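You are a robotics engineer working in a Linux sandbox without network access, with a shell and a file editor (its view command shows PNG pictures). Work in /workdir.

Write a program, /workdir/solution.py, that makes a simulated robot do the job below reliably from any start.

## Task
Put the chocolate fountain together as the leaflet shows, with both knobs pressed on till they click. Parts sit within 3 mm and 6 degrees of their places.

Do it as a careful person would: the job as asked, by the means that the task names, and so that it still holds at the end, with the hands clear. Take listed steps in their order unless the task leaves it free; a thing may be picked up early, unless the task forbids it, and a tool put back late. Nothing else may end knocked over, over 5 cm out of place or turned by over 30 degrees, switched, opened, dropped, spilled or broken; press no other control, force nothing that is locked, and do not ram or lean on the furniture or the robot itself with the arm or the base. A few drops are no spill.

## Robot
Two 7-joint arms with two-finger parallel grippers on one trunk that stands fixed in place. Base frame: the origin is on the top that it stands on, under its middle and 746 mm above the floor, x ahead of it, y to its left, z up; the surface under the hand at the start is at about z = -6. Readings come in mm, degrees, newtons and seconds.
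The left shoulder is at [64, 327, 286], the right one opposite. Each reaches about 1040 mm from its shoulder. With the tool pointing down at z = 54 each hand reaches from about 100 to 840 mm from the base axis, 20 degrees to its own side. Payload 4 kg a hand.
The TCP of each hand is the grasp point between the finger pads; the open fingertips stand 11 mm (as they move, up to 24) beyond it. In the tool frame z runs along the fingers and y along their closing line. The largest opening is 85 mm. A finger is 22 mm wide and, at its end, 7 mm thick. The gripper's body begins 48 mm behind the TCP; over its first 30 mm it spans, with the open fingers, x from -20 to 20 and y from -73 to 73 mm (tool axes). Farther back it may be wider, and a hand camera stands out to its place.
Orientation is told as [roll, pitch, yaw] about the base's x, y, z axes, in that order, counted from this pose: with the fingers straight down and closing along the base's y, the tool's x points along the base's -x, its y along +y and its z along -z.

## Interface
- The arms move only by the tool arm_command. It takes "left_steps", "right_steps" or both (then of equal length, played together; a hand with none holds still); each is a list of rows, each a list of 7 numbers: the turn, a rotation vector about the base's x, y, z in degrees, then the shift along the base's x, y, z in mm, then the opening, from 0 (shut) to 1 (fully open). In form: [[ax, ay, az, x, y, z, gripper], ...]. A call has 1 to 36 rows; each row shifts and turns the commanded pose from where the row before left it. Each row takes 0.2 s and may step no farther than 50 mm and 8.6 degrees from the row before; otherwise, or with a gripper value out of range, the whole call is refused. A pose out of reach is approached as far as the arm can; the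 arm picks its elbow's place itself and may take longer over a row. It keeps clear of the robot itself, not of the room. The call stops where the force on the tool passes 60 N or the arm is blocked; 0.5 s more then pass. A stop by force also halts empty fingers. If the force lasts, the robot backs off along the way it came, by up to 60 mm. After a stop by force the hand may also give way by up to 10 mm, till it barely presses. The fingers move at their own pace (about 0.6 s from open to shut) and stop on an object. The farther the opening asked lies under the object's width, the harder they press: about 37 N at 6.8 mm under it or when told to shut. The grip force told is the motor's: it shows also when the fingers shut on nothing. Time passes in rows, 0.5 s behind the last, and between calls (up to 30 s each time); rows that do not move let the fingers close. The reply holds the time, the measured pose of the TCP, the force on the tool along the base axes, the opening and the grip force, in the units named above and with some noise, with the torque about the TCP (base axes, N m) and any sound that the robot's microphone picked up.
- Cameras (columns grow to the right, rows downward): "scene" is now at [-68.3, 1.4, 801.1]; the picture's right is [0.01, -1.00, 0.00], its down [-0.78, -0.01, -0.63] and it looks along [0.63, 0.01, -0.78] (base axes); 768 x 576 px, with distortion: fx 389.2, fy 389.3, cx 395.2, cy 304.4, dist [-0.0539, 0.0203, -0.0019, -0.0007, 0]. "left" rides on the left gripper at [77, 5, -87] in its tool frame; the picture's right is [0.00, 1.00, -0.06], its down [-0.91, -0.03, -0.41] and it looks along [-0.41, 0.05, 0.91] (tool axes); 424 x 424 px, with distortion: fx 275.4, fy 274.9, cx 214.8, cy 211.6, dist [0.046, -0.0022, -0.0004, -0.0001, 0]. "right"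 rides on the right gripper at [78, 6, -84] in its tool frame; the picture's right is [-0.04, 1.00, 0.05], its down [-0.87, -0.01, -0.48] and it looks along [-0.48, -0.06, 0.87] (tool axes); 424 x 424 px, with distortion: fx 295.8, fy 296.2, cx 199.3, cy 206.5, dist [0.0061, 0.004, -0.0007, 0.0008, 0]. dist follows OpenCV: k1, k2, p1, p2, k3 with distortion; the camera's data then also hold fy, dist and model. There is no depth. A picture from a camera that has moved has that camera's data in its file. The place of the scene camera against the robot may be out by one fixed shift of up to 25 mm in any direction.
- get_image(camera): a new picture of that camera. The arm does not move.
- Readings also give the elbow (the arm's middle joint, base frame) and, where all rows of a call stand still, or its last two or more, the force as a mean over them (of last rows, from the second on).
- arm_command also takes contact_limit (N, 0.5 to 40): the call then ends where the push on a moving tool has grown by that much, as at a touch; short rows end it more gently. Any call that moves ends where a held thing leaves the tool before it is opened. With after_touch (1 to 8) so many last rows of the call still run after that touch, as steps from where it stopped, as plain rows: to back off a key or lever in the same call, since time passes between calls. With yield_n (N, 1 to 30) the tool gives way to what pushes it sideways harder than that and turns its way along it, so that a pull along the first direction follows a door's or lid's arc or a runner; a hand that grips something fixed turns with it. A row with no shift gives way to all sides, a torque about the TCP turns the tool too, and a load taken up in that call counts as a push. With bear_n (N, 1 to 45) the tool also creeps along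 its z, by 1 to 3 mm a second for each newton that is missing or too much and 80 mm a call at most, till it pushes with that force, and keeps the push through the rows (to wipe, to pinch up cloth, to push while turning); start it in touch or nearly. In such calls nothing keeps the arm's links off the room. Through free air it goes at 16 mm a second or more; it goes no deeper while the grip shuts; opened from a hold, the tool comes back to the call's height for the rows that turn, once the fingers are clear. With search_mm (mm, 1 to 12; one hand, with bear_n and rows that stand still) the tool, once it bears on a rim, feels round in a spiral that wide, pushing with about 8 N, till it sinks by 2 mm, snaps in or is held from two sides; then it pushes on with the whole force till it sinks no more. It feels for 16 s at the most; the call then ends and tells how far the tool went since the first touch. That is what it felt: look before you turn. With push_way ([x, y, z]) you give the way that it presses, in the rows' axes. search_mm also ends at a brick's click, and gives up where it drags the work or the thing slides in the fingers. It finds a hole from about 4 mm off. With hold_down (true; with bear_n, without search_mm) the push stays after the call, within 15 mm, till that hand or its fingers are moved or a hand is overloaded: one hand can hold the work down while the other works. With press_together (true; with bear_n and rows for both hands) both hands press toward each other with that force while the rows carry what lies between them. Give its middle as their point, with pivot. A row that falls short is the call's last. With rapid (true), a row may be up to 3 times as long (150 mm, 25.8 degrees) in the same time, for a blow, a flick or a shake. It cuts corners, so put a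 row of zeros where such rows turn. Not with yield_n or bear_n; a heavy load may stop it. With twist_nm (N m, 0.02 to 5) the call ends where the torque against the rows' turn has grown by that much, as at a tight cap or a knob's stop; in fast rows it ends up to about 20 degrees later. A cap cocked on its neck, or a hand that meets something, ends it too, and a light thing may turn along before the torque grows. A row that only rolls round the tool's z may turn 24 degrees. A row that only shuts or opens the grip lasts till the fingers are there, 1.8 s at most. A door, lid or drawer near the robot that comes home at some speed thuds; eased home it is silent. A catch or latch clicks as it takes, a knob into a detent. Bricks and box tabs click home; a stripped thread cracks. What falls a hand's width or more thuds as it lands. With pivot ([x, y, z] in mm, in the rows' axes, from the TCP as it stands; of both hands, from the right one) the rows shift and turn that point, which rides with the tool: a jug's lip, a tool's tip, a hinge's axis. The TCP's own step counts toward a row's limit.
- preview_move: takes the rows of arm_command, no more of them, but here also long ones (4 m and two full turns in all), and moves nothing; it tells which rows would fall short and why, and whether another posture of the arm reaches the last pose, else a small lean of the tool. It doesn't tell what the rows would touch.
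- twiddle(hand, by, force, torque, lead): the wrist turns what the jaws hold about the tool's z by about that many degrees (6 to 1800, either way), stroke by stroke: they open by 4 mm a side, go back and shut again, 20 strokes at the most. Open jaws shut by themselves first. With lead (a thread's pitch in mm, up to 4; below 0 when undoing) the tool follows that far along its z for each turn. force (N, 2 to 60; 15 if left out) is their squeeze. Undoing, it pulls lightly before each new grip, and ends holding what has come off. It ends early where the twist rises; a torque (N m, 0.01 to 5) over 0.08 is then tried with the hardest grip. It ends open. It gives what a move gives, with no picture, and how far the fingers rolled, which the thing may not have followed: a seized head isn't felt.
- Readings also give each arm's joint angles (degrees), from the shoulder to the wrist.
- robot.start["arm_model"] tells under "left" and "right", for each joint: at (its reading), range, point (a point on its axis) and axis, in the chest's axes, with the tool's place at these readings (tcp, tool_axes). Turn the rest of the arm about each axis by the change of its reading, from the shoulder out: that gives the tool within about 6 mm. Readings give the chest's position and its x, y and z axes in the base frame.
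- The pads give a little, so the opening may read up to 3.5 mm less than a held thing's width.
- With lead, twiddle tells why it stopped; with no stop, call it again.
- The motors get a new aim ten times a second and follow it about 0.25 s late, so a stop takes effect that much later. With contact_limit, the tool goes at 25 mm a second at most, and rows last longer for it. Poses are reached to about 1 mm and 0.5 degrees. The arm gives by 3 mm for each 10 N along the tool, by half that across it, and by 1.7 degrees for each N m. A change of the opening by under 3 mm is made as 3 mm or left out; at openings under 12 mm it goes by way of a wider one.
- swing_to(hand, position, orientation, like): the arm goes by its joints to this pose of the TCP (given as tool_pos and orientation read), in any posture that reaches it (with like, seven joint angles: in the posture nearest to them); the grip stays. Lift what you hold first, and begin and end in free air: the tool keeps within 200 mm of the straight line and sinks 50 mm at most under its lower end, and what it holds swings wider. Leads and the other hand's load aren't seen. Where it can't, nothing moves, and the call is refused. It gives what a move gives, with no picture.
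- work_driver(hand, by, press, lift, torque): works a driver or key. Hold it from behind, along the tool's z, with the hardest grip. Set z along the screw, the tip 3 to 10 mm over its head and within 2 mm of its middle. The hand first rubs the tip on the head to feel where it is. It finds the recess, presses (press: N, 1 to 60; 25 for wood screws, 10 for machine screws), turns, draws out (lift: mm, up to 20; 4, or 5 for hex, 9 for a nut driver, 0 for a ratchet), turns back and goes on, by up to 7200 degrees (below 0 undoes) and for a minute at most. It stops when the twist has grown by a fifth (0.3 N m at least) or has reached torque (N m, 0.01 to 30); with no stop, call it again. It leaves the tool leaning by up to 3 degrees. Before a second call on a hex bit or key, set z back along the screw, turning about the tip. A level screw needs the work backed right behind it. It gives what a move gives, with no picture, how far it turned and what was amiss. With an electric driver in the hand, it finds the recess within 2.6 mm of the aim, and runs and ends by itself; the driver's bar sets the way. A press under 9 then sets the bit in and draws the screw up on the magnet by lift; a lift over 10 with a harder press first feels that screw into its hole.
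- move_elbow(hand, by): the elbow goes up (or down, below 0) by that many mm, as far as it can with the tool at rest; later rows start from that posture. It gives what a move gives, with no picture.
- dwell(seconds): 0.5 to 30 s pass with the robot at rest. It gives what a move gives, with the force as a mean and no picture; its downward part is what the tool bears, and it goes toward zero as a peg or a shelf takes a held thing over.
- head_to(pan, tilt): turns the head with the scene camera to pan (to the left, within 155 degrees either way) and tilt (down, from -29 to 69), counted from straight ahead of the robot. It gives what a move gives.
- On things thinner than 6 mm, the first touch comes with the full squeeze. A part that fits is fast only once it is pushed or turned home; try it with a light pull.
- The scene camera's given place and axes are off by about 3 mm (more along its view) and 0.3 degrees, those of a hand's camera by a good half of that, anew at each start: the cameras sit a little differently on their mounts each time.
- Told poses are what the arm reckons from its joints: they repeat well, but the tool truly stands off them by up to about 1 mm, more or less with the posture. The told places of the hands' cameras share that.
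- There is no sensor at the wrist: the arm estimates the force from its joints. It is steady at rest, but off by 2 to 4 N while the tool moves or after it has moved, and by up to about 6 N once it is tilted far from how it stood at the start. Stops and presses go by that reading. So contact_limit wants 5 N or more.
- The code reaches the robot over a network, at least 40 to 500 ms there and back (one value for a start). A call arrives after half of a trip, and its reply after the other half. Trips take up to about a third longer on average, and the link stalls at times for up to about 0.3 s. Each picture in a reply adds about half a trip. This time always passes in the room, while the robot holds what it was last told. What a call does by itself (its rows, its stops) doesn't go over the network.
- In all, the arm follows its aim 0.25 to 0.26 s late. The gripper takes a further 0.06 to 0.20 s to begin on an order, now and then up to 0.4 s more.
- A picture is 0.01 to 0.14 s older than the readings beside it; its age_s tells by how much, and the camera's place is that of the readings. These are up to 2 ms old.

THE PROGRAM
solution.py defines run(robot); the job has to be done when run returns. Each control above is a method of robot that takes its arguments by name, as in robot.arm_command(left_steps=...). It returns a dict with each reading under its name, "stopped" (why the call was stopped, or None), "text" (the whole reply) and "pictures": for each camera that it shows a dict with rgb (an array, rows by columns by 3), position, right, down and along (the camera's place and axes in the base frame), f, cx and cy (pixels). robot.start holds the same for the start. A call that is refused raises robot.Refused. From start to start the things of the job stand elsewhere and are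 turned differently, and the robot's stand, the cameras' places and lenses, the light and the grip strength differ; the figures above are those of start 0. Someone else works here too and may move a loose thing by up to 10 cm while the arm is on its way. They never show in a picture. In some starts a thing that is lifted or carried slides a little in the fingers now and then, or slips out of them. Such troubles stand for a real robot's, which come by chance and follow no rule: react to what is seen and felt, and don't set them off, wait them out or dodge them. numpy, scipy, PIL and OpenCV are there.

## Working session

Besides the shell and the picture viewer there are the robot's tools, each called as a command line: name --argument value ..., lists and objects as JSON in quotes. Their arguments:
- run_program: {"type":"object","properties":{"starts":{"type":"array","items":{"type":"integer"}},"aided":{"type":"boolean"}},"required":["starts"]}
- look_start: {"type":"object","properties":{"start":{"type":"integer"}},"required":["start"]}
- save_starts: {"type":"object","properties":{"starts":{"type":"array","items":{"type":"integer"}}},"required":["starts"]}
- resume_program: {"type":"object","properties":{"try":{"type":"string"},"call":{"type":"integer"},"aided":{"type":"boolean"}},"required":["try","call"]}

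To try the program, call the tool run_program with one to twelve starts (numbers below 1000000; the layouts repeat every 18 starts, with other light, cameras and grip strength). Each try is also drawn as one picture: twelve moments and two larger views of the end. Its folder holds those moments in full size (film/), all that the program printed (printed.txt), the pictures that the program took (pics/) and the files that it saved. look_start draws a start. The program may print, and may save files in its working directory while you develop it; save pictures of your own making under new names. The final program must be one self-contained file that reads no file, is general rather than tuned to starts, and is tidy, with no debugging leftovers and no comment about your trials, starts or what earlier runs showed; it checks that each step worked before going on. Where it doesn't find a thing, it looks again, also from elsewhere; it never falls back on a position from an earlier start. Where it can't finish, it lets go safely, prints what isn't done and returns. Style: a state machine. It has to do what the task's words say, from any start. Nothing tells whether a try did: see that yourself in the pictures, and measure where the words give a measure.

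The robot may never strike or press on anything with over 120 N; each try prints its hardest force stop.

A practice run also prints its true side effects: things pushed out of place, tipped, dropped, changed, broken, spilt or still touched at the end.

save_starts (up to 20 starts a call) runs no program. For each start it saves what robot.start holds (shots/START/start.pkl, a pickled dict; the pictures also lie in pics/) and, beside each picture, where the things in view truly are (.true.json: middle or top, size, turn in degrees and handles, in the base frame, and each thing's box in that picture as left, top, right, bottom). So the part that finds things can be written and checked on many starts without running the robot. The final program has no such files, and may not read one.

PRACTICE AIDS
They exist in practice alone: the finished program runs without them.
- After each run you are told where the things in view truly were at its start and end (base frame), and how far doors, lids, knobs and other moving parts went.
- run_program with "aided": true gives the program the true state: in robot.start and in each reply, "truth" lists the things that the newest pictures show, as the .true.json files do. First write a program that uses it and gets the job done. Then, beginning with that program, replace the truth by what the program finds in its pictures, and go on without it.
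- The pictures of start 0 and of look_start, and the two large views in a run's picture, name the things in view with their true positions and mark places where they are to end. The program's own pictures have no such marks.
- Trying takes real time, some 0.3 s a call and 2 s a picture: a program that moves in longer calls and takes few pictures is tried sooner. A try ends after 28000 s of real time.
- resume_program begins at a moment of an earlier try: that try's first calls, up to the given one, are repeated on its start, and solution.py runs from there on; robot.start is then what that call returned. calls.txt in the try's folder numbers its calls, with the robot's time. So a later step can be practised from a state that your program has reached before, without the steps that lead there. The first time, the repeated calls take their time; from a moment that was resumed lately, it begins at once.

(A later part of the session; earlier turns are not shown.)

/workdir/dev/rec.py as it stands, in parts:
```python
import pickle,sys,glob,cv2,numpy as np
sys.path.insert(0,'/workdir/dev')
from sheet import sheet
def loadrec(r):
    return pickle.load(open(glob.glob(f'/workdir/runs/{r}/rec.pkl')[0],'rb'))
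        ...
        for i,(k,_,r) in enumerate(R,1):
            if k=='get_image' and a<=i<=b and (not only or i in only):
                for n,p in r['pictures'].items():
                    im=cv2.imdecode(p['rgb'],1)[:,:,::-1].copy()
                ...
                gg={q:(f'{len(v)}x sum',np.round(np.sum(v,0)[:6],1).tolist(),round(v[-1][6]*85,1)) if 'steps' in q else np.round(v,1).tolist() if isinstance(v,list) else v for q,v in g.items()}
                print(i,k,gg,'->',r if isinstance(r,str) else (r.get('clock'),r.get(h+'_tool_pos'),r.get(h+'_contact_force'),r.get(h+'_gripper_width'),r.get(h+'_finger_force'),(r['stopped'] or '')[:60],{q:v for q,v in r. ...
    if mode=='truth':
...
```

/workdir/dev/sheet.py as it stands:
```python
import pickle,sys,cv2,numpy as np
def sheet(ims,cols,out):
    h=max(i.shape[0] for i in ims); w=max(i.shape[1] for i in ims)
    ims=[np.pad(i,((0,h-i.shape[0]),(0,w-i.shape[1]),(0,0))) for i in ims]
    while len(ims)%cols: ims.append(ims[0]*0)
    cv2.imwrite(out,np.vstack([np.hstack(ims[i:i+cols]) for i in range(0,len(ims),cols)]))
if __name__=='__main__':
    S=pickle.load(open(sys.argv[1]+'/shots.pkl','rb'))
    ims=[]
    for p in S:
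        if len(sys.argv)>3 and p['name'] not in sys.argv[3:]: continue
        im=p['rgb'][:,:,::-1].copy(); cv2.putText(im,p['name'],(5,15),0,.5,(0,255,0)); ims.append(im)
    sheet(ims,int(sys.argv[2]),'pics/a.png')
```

View /workdir/pics/a.png

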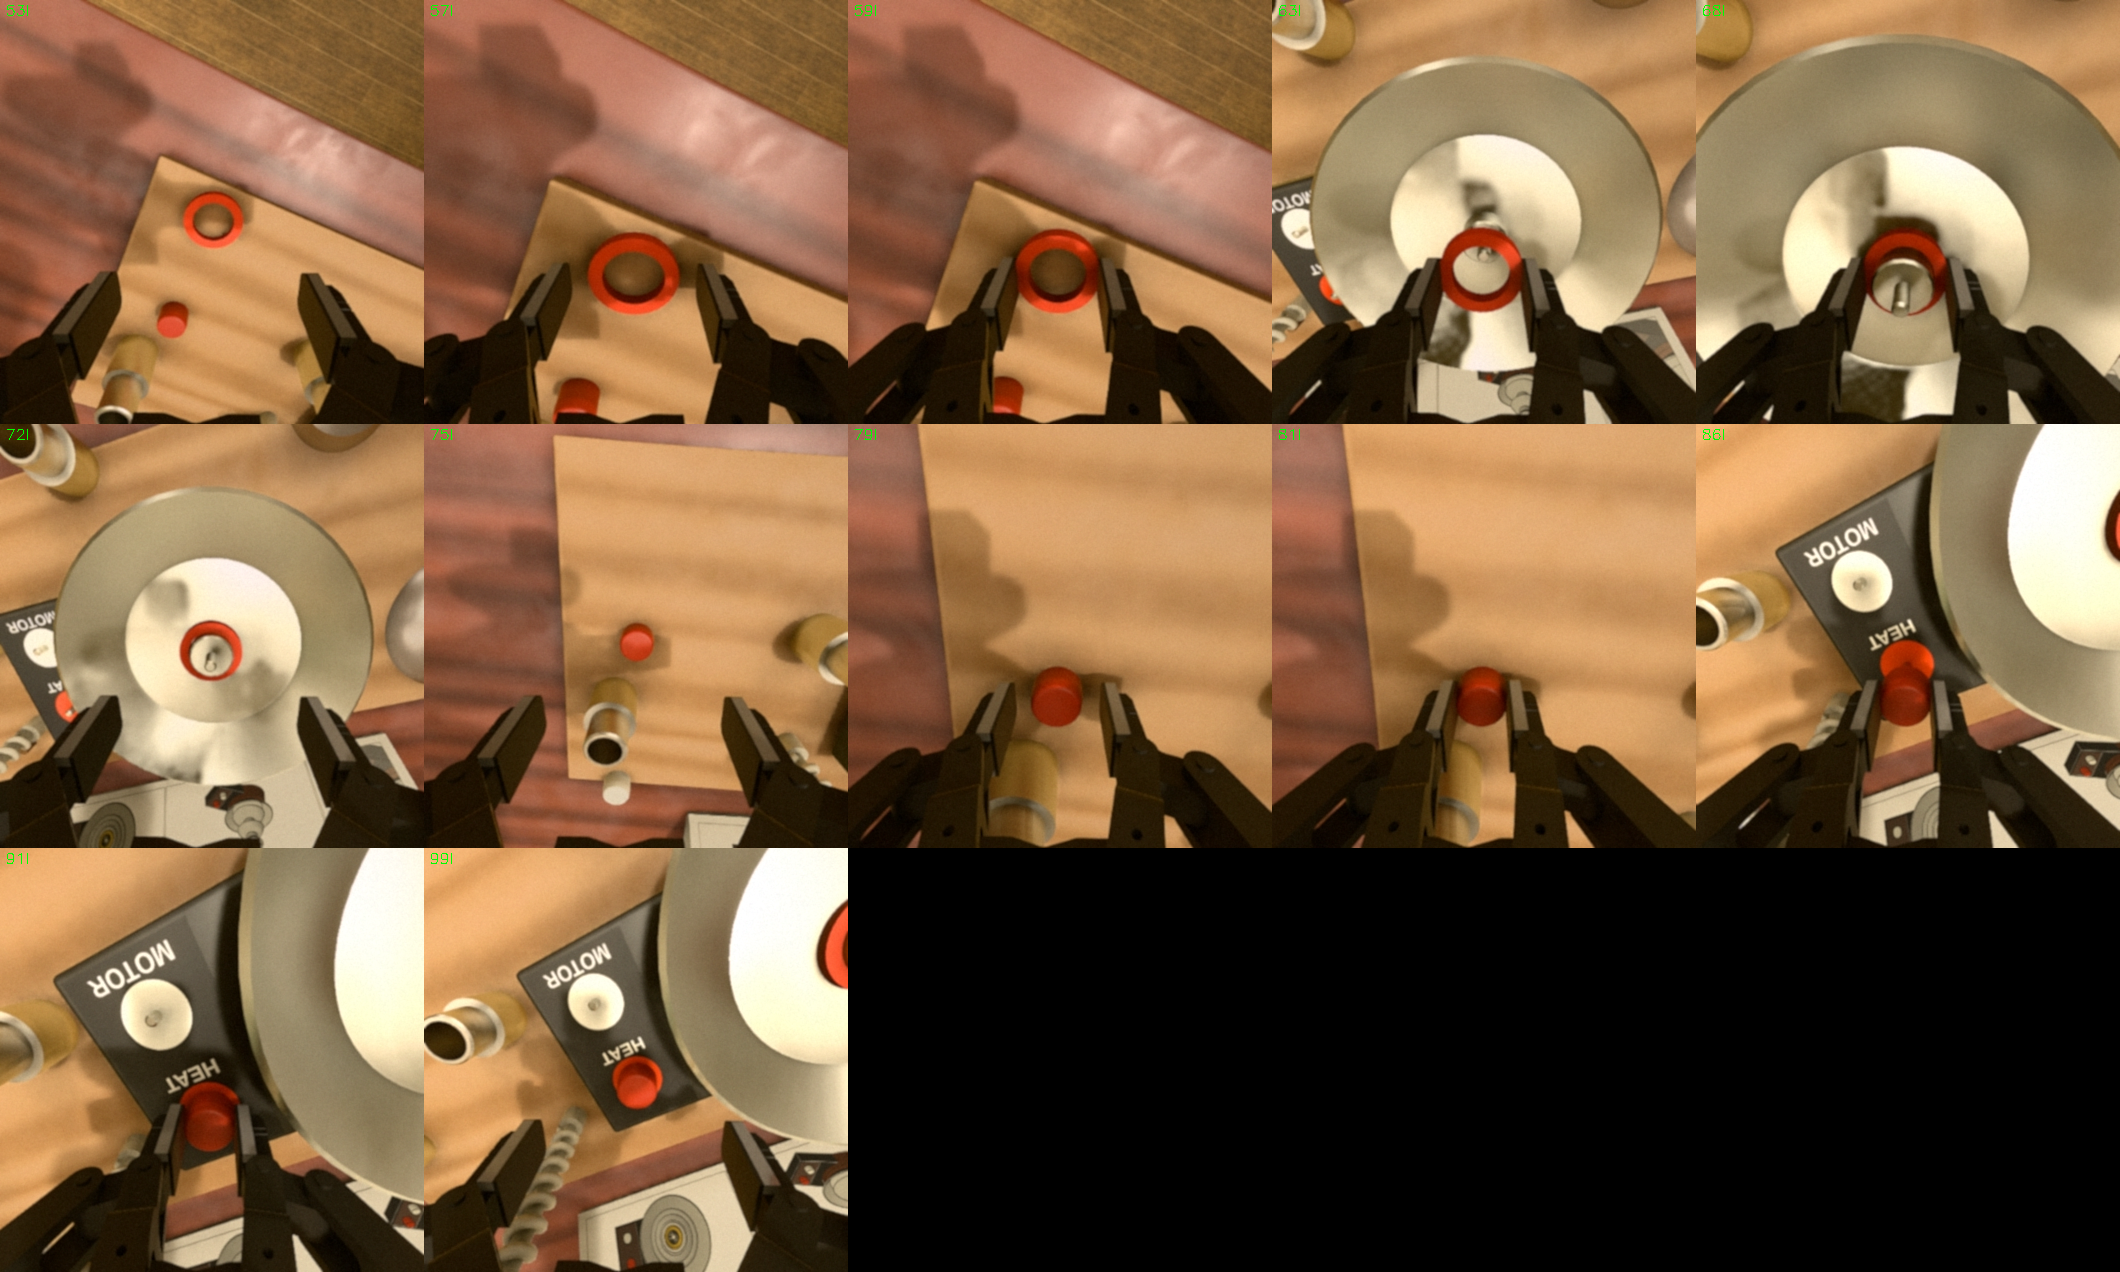

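```bash
cd /workdir && python3 - <<'E'
import sys,glob; sys.path.insert(0,'/workdir/dev')
from rec import *
ims=[]
for d in sorted(glob.glob('runs/011*')):
    s,R=loadrec(d[5:])
    log=open(d+'/log.txt').read().split('\n')
    g=[int(l[1:l.index(']')]) for l in log if '] grasp' in l][0]
    pics=[(i,r) for i,(k,a,r) in enumerate(R,1) if k=='get_image' and i>=g-1][:4]
    print(d,log[0])
    for i,(k,a,r) in enumerate(R,1):
        if g-1<=i<=g+14 and isinstance(r,dict) and k!='get_image':
            for t in r.get('truth',[]):
                if 'ring' in t['name']:
                    h='left' if 'left' in log[2] else 'right'
                    print('   ',i,k[:5],t['centre'],[c[2] for c in t['corners']],t['top_z'],r.get(h+'_tool_pos'),r.get(h+'_gripper_width'),r.get(h+'_finger_force'))
    row=[]
    for i,r in pics:
        for n,p in r['pictures'].items():
            im=cv2.imdecode(p['rgb'],1)[:,:,::-1][170:380,105:315].copy(); cv2.putText(im,f'{d[14:]}:{i}',(5,15),0,.5,(0,255,0)); row.append(im)
    while len(row)<4: row.append(np.zeros_like(row[0]))
    ims+=row
sheet(ims,8,'/workdir/pics/a.png')
E
```

```text
runs/011_start0 [0] variant [2.5 6. ]
    51 arm_c [383.0, 368.0, 11.0] [8.0, 14.0, 8.0, 14.0] 14.0 [384.4, 367.6, 33.5] 42.8 0.1
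    53 arm_c [400.0, 364.0, 11.0] [8.0, 8.0, 8.0, 14.0] 14.0 [383.8, 366.9, 78.6] 42.8 0.0
    54 swing [400.0, 364.0, 11.0] [8.0, 8.0, 8.0, 14.0] 14.0 [384.3, 367.5, 188.9] 42.8 0.1
    55 swing [400.0, 364.0, 11.0] [8.0, 8.0, 8.0, 14.0] 14.0 [512.5, 4.0, 161.9] 42.8 0.0
    56 swing [400.0, 364.0, 11.0] [8.0, 8.0, 8.0, 14.0] 14.0 [512.6, 4.4, 136.4] 42.8 0.0
    58 arm_c [400.0, 364.0, 11.0] [8.0, 8.0, 8.0, 14.0] 14.0 [512.6, 1.8, 112.5] 42.8 0.0
    59 arm_c [400.0, 364.0, 11.0] [8.0, 8.0, 8.0, 14.0] 14.0 [513.0, 1.7, 104.7] 42.8 0.0
    60 arm_c [400.0, 364.0, 11.0] [8.0, 8.0, 8.0, 14.0] 14.0 [513.0, 2.6, 95.2] 42.8 0.2
    61 arm_c [400.0, 364.0, 11.0] [8.0, 8.0, 8.0, 14.0] 14.0 [512.7, 2.1, 90.5] 42.8 0.7
    63 arm_c [400.0, 364.0, 11.0] [8.0, 8.0, 8.0, 14.0] 14.0 [516.3, 3.8, 80.2] 85.2 0.3
    64 arm_c [400.0, 364.0, 11.0] [8.0, 8.0, 8.0, 14.0] 14.0 [492.3, -4.4, 145.8] 85.2 0.1
    65 arm_c [400.0, 364.0, 11.0] [8.0, 8.0, 8.0, 14.0] 14.0 [492.4, -4.4, 145.7] 85.2 0.1
runs/011_start1 [0] variant [4.5 7. ]
    58 arm_c [600.0, 251.0, 8.0] [5.0, 5.0, 11.0, 5.0] 11.0 [600.7, 250.6, 27.8] 40.9 0.6
    60 arm_c [600.0, 251.0, 53.0] [51.0, 52.0, 55.0, 54.0] 61.0 [600.6, 250.7, 72.9] 40.9 0.2
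    61 swing [544.0, -143.0, 166.0] [164.0, 165.0, 168.0, 167.0] 174.0 [543.7, -144.4, 185.9] 40.9 0.1
    62 swing [544.0, -144.0, 111.0] [109.0, 110.0, 113.0, 112.0] 119.0 [544.1, -144.5, 130.7] 40.9 0.0
    64 arm_c [545.0, -143.0, 87.0] [85.0, 87.0, 89.0, 88.0] 96.0 [544.7, -144.6, 107.3] 40.3 0.0
    65 arm_c [544.0, -143.0, 79.0] [77.0, 79.0, 81.0, 80.0] 87.0 [544.4, -143.8, 99.1] 40.3 0.4
    66 arm_c [544.0, -143.0, 70.0] [70.0, 71.0, 69.0, 68.0] 75.0 [544.7, -144.2, 89.9] 40.9 0.1
    67 arm_c [544.0, -143.0, 67.0] [64.0, 64.0, 70.0, 70.0] 70.0 [544.5, -144.4, 86.3] 38.0 0.7
runs/011_start10 [0] variant [10  8]
    53 arm_c [554.0, 242.0, 13.0] [10.0, 10.0, 10.0, 10.0] 16.0 [553.3, 242.0, 35.1] 31.7 1.6
    55 arm_c [553.0, 242.0, 55.0] [58.0, 57.0, 52.0, 52.0] 58.0 [553.1, 242.6, 78.3] 31.1 0.3
runs/011_start11 [0] variant [4.5 7. ]
    53 arm_c [451.0, 209.0, 11.0] [9.0, 4.0, 15.0, 17.0] 25.0 [439.5, 209.6, 29.9] 39.7 0.4
    55 arm_c [450.0, 209.0, 55.0] [54.0, 56.0, 55.0, 53.0] 62.0 [439.5, 209.1, 75.7] 39.7 0.3
    56 swing [449.0, 210.0, 224.0] [222.0, 230.0, 225.0, 220.0] 236.0 [439.7, 209.9, 245.6] 39.7 0.3
    57 swing [573.0, -82.0, 168.0] [173.0, 169.0, 163.0, 165.0] 179.0 [573.7, -83.3, 190.7] 39.7 0.6
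    58 swing [573.0, -81.0, 113.0] [115.0, 120.0, 110.0, 108.0] 126.0 [573.5, -82.5, 136.4] 39.7 0.3
    60 arm_c [575.0, -82.0, 89.0] [89.0, 91.0, 89.0, 87.0] 97.0 [574.8, -83.1, 112.5] 39.7 0.3
    61 arm_c [575.0, -82.0, 81.0] [81.0, 83.0, 81.0, 79.0] 89.0 [574.6, -83.3, 104.8] 39.7 0.2
    62 arm_c [575.0, -83.0, 73.0] [70.0, 70.0, 75.0, 75.0] 76.0 [575.0, -82.9, 95.5] 39.7 0.4
    63 arm_c [575.0, -83.0, 72.0] [74.0, 69.0, 74.0, 69.0] 75.0 [575.2, -82.9, 92.8] 39.7 1.1
    65 arm_c [575.0, -83.0, 72.0] [75.0, 69.0, 75.0, 75.0] 75.0 [575.4, -83.1, 79.4] 84.9 0.1
    66 arm_c [575.0, -83.0, 72.0] [75.0, 69.0, 75.0, 75.0] 75.0 [574.5, -82.8, 149.3] 84.9 0.0
    67 arm_c [575.0, -83.0, 72.0] [75.0, 69.0, 75.0, 75.0] 75.0 [574.4, -82.9, 148.8] 84.9 0.1
runs/011_start14 [0] variant [7 8]
    56 arm_c [781.0, 8.0, 6.0] [4.0, 13.0, 6.0, -2.0] 20.0 [782.5, 1.6, 26.9] 37.2 0.0
    58 arm_c [784.0, 7.0, 4.0] [3.0, 10.0, 7.0, -2.0] 17.0 [782.2, 1.5, 72.3] 37.2 0.1
runs/011_start2 [0] variant [10  8]
    58 arm_c [685.0, 378.0, 9.0] [6.0, 6.0, 6.0, 6.0] 13.0 [683.6, 378.1, 30.9] 34.7 2.0
    60 arm_c [684.0, 378.0, 51.0] [53.0, 49.0, 49.0, 53.0] 56.0 [682.8, 378.2, 74.1] 34.4 0.4
runs/011_start3 [0] variant [7 8]
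    62 arm_c [494.0, 375.0, 12.0] [9.0, 9.0, 9.0, 9.0] 15.0 [493.0, 376.0, 31.5] 35.6 0.5
    64 arm_c [494.0, 375.0, 56.0] [59.0, 59.0, 53.0, 53.0] 59.0 [493.1, 376.1, 76.3] 35.3 0.2
runs/011_start6 [0] variant [7 1]
    55 arm_c [690.0, 169.0, 13.0] [11.0, 11.0, 11.0, 15.0] 16.0 [691.1, 166.5, 35.2] 35.5 0.7
    57 arm_c [691.0, 169.0, 56.0] [55.0, 55.0, 58.0, 57.0] 64.0 [691.4, 167.2, 79.2] 35.1 0.4
runs/011_start7 [0] variant [4.5 7. ]
    58 arm_c [694.0, 352.0, 14.0] [17.0, 11.0, 11.0, 11.0] 17.0 [693.5, 351.7, 35.5] 40.3 1.2
    60 arm_c [693.0, 352.0, 56.0] [53.0, 59.0, 58.0, 59.0] 59.0 [692.3, 352.3, 78.4] 40.3 0.4
    61 swing [527.0, -2.0, 170.0] [168.0, 167.0, 172.0, 167.0] 174.0 [526.4, -1.6, 192.6] 40.3 0.0
    62 swing [527.0, -2.0, 114.0] [112.0, 112.0, 117.0, 117.0] 118.0 [526.5, -1.6, 136.9] 40.3 0.0
    64 arm_c [527.0, -2.0, 92.0] [94.0, 94.0, 89.0, 89.0] 96.0 [524.6, -1.7, 114.4] 40.3 0.1
    65 arm_c [527.0, -3.0, 85.0] [87.0, 87.0, 82.0, 82.0] 88.0 [525.1, -2.0, 107.0] 40.3 0.5
    66 arm_c [527.0, -3.0, 75.0] [78.0, 77.0, 72.0, 72.0] 79.0 [524.9, -1.8, 97.6] 40.3 0.7
    67 arm_c [528.0, -3.0, 72.0] [70.0, 76.0, 76.0, 69.0] 76.0 [525.4, -2.8, 94.2] 40.3 0.7
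    69 arm_c [526.0, -1.0, 72.0] [75.0, 69.0, 75.0, 75.0] 75.0 [525.4, -2.2, 81.4] 85.0 0.1
    70 arm_c [526.0, -1.0, 72.0] [75.0, 69.0, 75.0, 75.0] 75.0 [521.3, -1.6, 150.9] 85.0 0.1
    71 arm_c [526.0, -1.0, 72.0] [75.0, 69.0, 75.0, 75.0] 75.0 [521.3, -1.5, 150.5] 85.0 0.2
runs/011_start9 [0] variant [4.5 1. ]
    49 arm_c [635.0, 400.0, 15.0] [12.0, 12.0, 12.0, 12.0] 18.0 [634.7, 400.1, 36.9] 41.6 0.6
    51 arm_c [635.0, 399.0, 57.0] [55.0, 52.0, 60.0, 61.0] 68.0 [634.1, 399.9, 79.5] 41.2 0.4
    52 swing [635.0, 399.0, 112.0] [110.0, 107.0, 115.0, 117.0] 124.0 [633.7, 399.7, 134.6] 41.2 0.4
    53 swing [524.0, 3.0, 141.0] [137.0, 134.0, 147.0, 147.0] 156.0 [524.0, 5.2, 164.3] 41.2 0.1
    54 swing [524.0, 3.0, 116.0] [111.0, 108.0, 122.0, 122.0] 131.0 [523.8, 4.7, 138.8] 41.2 0.4
    56 arm_c [524.0, 4.0, 94.0] [94.0, 91.0, 96.0, 98.0] 104.0 [523.9, 5.2, 117.3] 41.2 0.4
    57 arm_c [524.0, 4.0, 86.0] [86.0, 83.0, 88.0, 89.0] 96.0 [523.5, 5.2, 109.3] 41.2 0.2
    58 arm_c [524.0, 5.0, 78.0] [79.0, 78.0, 77.0, 77.0] 84.0 [523.5, 5.4, 100.4] 41.2 0.6
    59 arm_c [524.0, 5.0, 74.0] [77.0, 71.0, 77.0, 71.0] 77.0 [524.2, 4.4, 95.6] 41.6 0.5
    61 arm_c [524.0, 5.0, 74.0] [71.0, 71.0, 77.0, 77.0] 77.0 [523.1, 4.7, 84.0] 85.2 0.1
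    62 arm_c [524.0, 5.0, 74.0] [71.0, 71.0, 77.0, 77.0] 77.0 [522.4, 5.1, 154.3] 85.2 0.1
    63 arm_c [524.0, 5.0, 74.0] [71.0, 71.0, 77.0, 77.0] 77.0 [522.4, 5.1, 153.8] 85.2 0.1
```

View /workdir/pics/a.png

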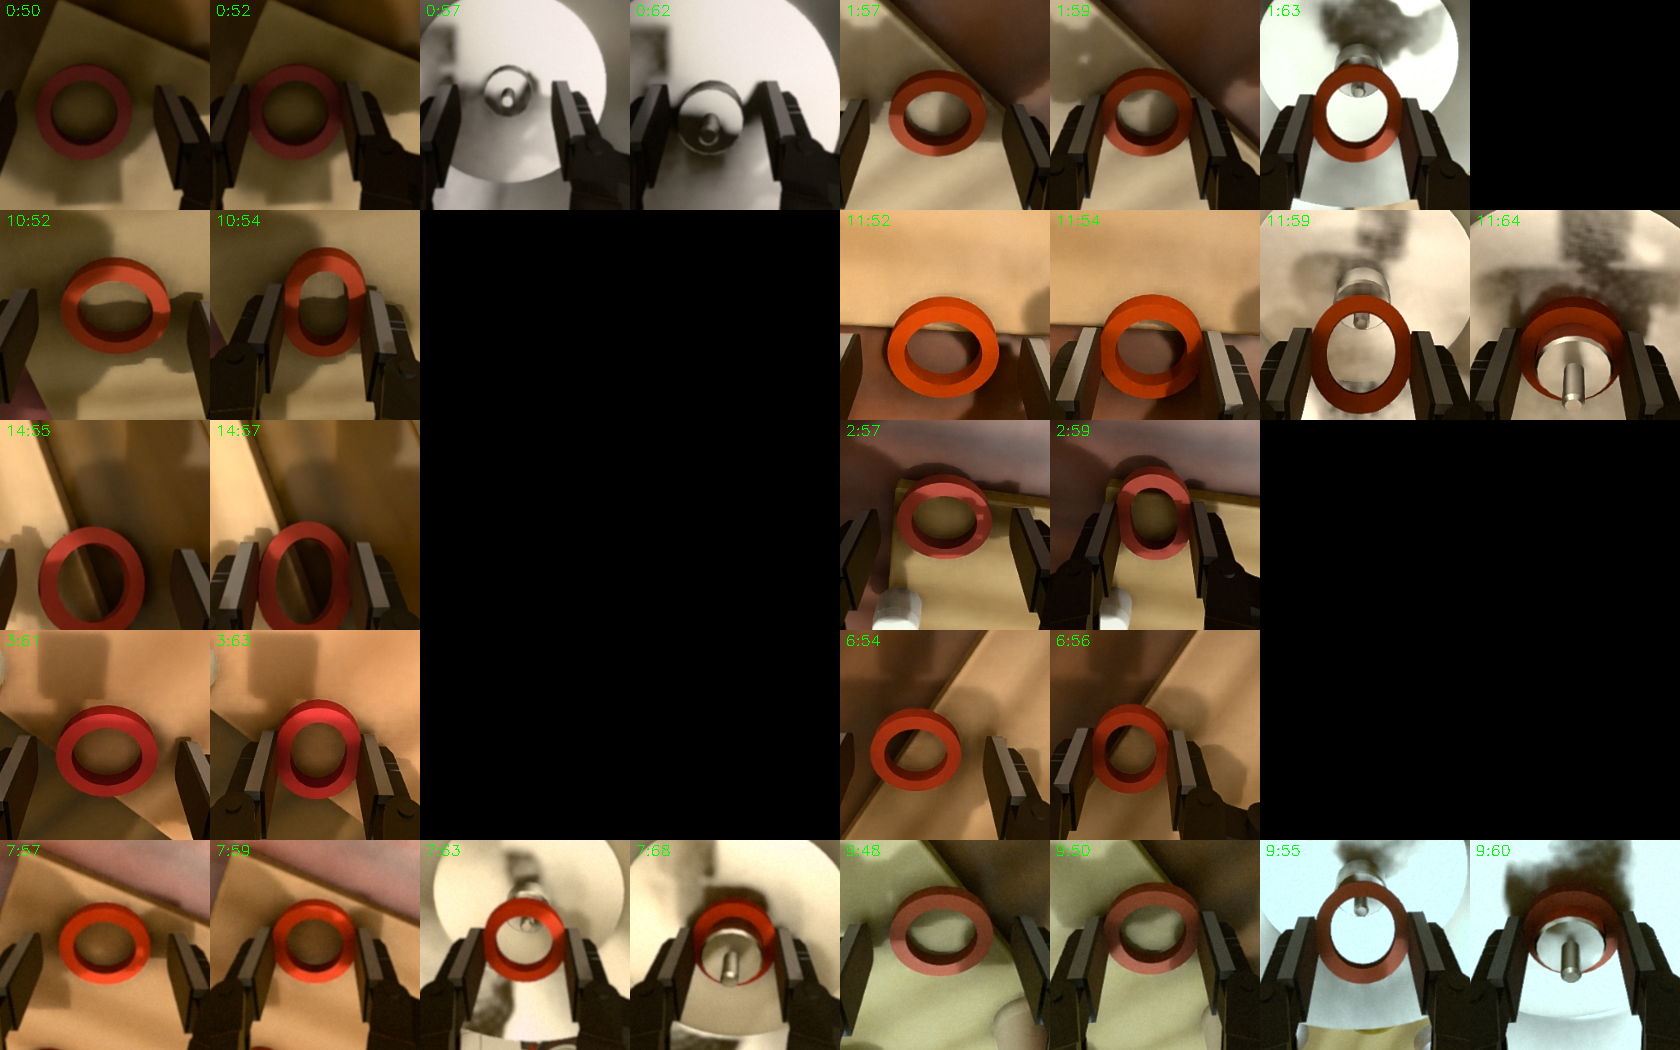

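```bash
cd /workdir && grep -v 'lower.*True\|\* arm_c\|survey' runs/010_start4/log.txt | cut -c1-150 | head -70; grep -h REFUSED runs/*/log.txt | cut -c1-400
```

```text
[43] == plan seal ring left tilt 0 az 220 180 cost 0.15 0.23 cpu 0.22 clock 112.50
[46] reach 0.75 [0.28 0.05 0.05] 0.00
[59] grasp 45.72 43.20 0.0
[65] align [ 0.16  0.22 -0.18] [-0.17  1.01  0.81] 1.19 [0.13 0.82] [0.17 0.84]
[73] lower -4 False [ 0.34 -0.43  3.19] [-1.   0.2  2.1]
[78] release seal ring [ 0.21 -0.56  3.38] [0.28 1.74 0.68] 0.93 [0.82 0.7 ]
[78] == plan auger left tilt 15 az -19 -30 cost 0.21 0.23 cpu 0.23 clock 189.90
[81] reach 0.49 [-0.11 -0.09  0.05] 0.00
[94] grasp 20.47 20.80 48.5
[100] align [ 0.29  0.43 -0.15] [-0.15 -0.18 -0.53] 0.34 [0.3  0.92] [0.33 0.91]
[113] release auger [-0.51 -0.39  0.63] [ 0.94 -5.26  0.47] 2.26 [0.34 1.  ]
[113] == plan tube left tilt 60 az -90 40 cost 0.41 0.57 cpu 4.78 clock 238.80
[117] reach 0.64 [ 0.45 -0.48  0.05] 0.00
[130] grasp 30.21 29.90 48.3
[138] align [ 0.28 -0.29  0.  ] [-0.89  0.03  1.35] 0.56 [0.53 0.64] [0.67 0.64]
[152] lower -4 False [ 0.03 -0.73  1.98] [ 0.6 -0.2 -0.6]
[157] release tube [-0.38 -0.17  1.99] [-0.56 -0.66  1.99] 1.26 [0.63 0.87]
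[157] == plan large tier right tilt 60 az 100 -40 cost 0.53 0.63 cpu 0.97 clock 315.80
[162] reach 0.69 [-0.78 -0.11  0.05] 0.00
[175] grasp 45.72 43.90 47.8
[182] align [-0.46  0.38 -0.07] [-0.48  1.04  1.43] 1.57 [0.27 0.62] [0.44 0.61]
[189] lower 2.50 False [-0.25 -0.07  6.34] [0.5 0.7 3.5]
[194] release large tier [ 0.29 -0.49  6.42] [ 1.02 -0.92  3.89] 0.32 [0.78 0.79]
[194] == plan tube left tilt 45 az 100 40 cost 0.30 0.55 cpu 2.65 clock 389.80
[199] reach 0.61 [-0.5  -0.18  0.05] 0.00
[212] grasp 30.21 29.90 39.3
[217] align [ 0.2  -0.23 -0.11] [-0.01  0.13  0.59] 0.61 [0.66 0.79] [0.68 0.75]
[231] lower -4 False [ 0.19 -0.14  3.04] [ 1.7 -0.7 -0.7]
[236] release tube [0.03 0.37 3.17] [-0.81 -1.13  1.85] 2.03 [0.62 0.7 ]
[236] == plan medium tier right tilt 52 az 20 110 cost 0.27 0.46 cpu 0.87 clock 458.50
[242] reach 0.57 [0.73 0.06 0.05] 0.00
[254] grasp 45.72 45.20 39.7
[260] align [ 0.28  0.35 -0.05] [-0.49 -0.85  1.03] 0.53 [0.44 0.5 ] [0.68 0.5 ]
[268] lower -4 False [0.17 0.12 5.65] [-1.5 -2.5  2.4]
[273] release medium tier [-0.2  -0.41  5.68] [-0.04  0.37  4.89] 0.45 [0.62 0.81]
[273] == plan tube left tilt 15 az -10 -30 cost 0.16 0.23 cpu 0.98 clock 521.70
[276] reach 0.67 [ 0.22 -0.15  0.05] 0.00
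[288] grasp 30.21 29.60 38.4
[294] align [0.22 0.11 0.09] [0.35 0.18 0.88] 0.98 [0.48 0.59] [0.53 0.59]
[307] lower 2.50 False [-0.19  0.04  6.01] [-0.7 -1.1  1.2]
[312] release tube [-0.52  0.03  5.93] [-0.29  0.05  6.69] 0.83 [0.72 0.93]
[312] == plan small tier right tilt 15 az 10 30 cost 0.33 0.23 cpu 0.58 clock 574.60
[316] reach 0.66 [1.08 0.48 0.05] 0.00
[329] grasp 45.72 45.50 48.0
[336] align [-0.79 -0.37 -0.25] [-0.01  1.32  0.54] 0.36 [0.4  0.74] [0.73 0.74]
[344] lower -4 False [0.34 0.38 7.42] [-0.8 -1.7  2.1]
[349] release small tier [1.42 1.   7.67] [0.01 0.52 7.81] 0.53 [0.68 0.87]
[349] == plan crown right tilt 15 az 130 30 cost 0.22 0.24 cpu 0.26 clock 627.00
[351] reach 0.67 [-1.11 -0.77  0.05] 0.00
[364] grasp 53.67 53.30 47.2
[369] align [-0.29 -0.4  -0.31] [-1.56  1.07  0.5 ] 0.66 [0.22 0.92] [0.72 0.93]
[375] lower 5.90 False [-0.2  -0.08  7.13] [-0.6 -0.7  4.2]
[380] release crown [0.07 0.33 7.44] [-0.01  0.05  7.21] 0.66 [0.7  0.87]
[380] == plan heat knob left tilt 0 az 210 -30 cost 0.13 0.24 cpu 0.28 clock 675.00
[383] reach 0.69 [-0.04 -0.22  0.05] 0.00
[396] grasp 26.04 26.00 48.4
[401] align [-0.12 -0.41 -0.65] [-0.92  0.62  1.23] 0.63 [0.1  0.68] [0.58 0.67]
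[409] lower -4 False [ 0.37 -0.03  1.83] [-0.5  0.5  1.4]
[414] release heat knob [0.44 0.26 2.48] [ 0.59 -0.3   3.31] 1.21 [0.71 1.  ]
[414] == plan motor knob left tilt 0 az 210 30 cost 0.14 0.23 cpu 0.28 clock 728.10
[416] reach 0.62 [ 0.02 -0.75  0.05] 0.00
[429] grasp 26.04 26.50 41.8
[435] align [-0.53 -0.26 -0.45] [-0.09  0.59  1.19] 1.09 [0.39 0.7 ] [0.53 0.7 ]
[443] lower -4 False [0.46 0.03 2.2 ] [-0.2  0.6  1. ]
[448] release motor knob [1.03 0.31 2.64] [0.94 0.26 3.69] 0.89 [0.65 1.  ]
[44] REFUSED swing_to it found no way there; nothing moved
```

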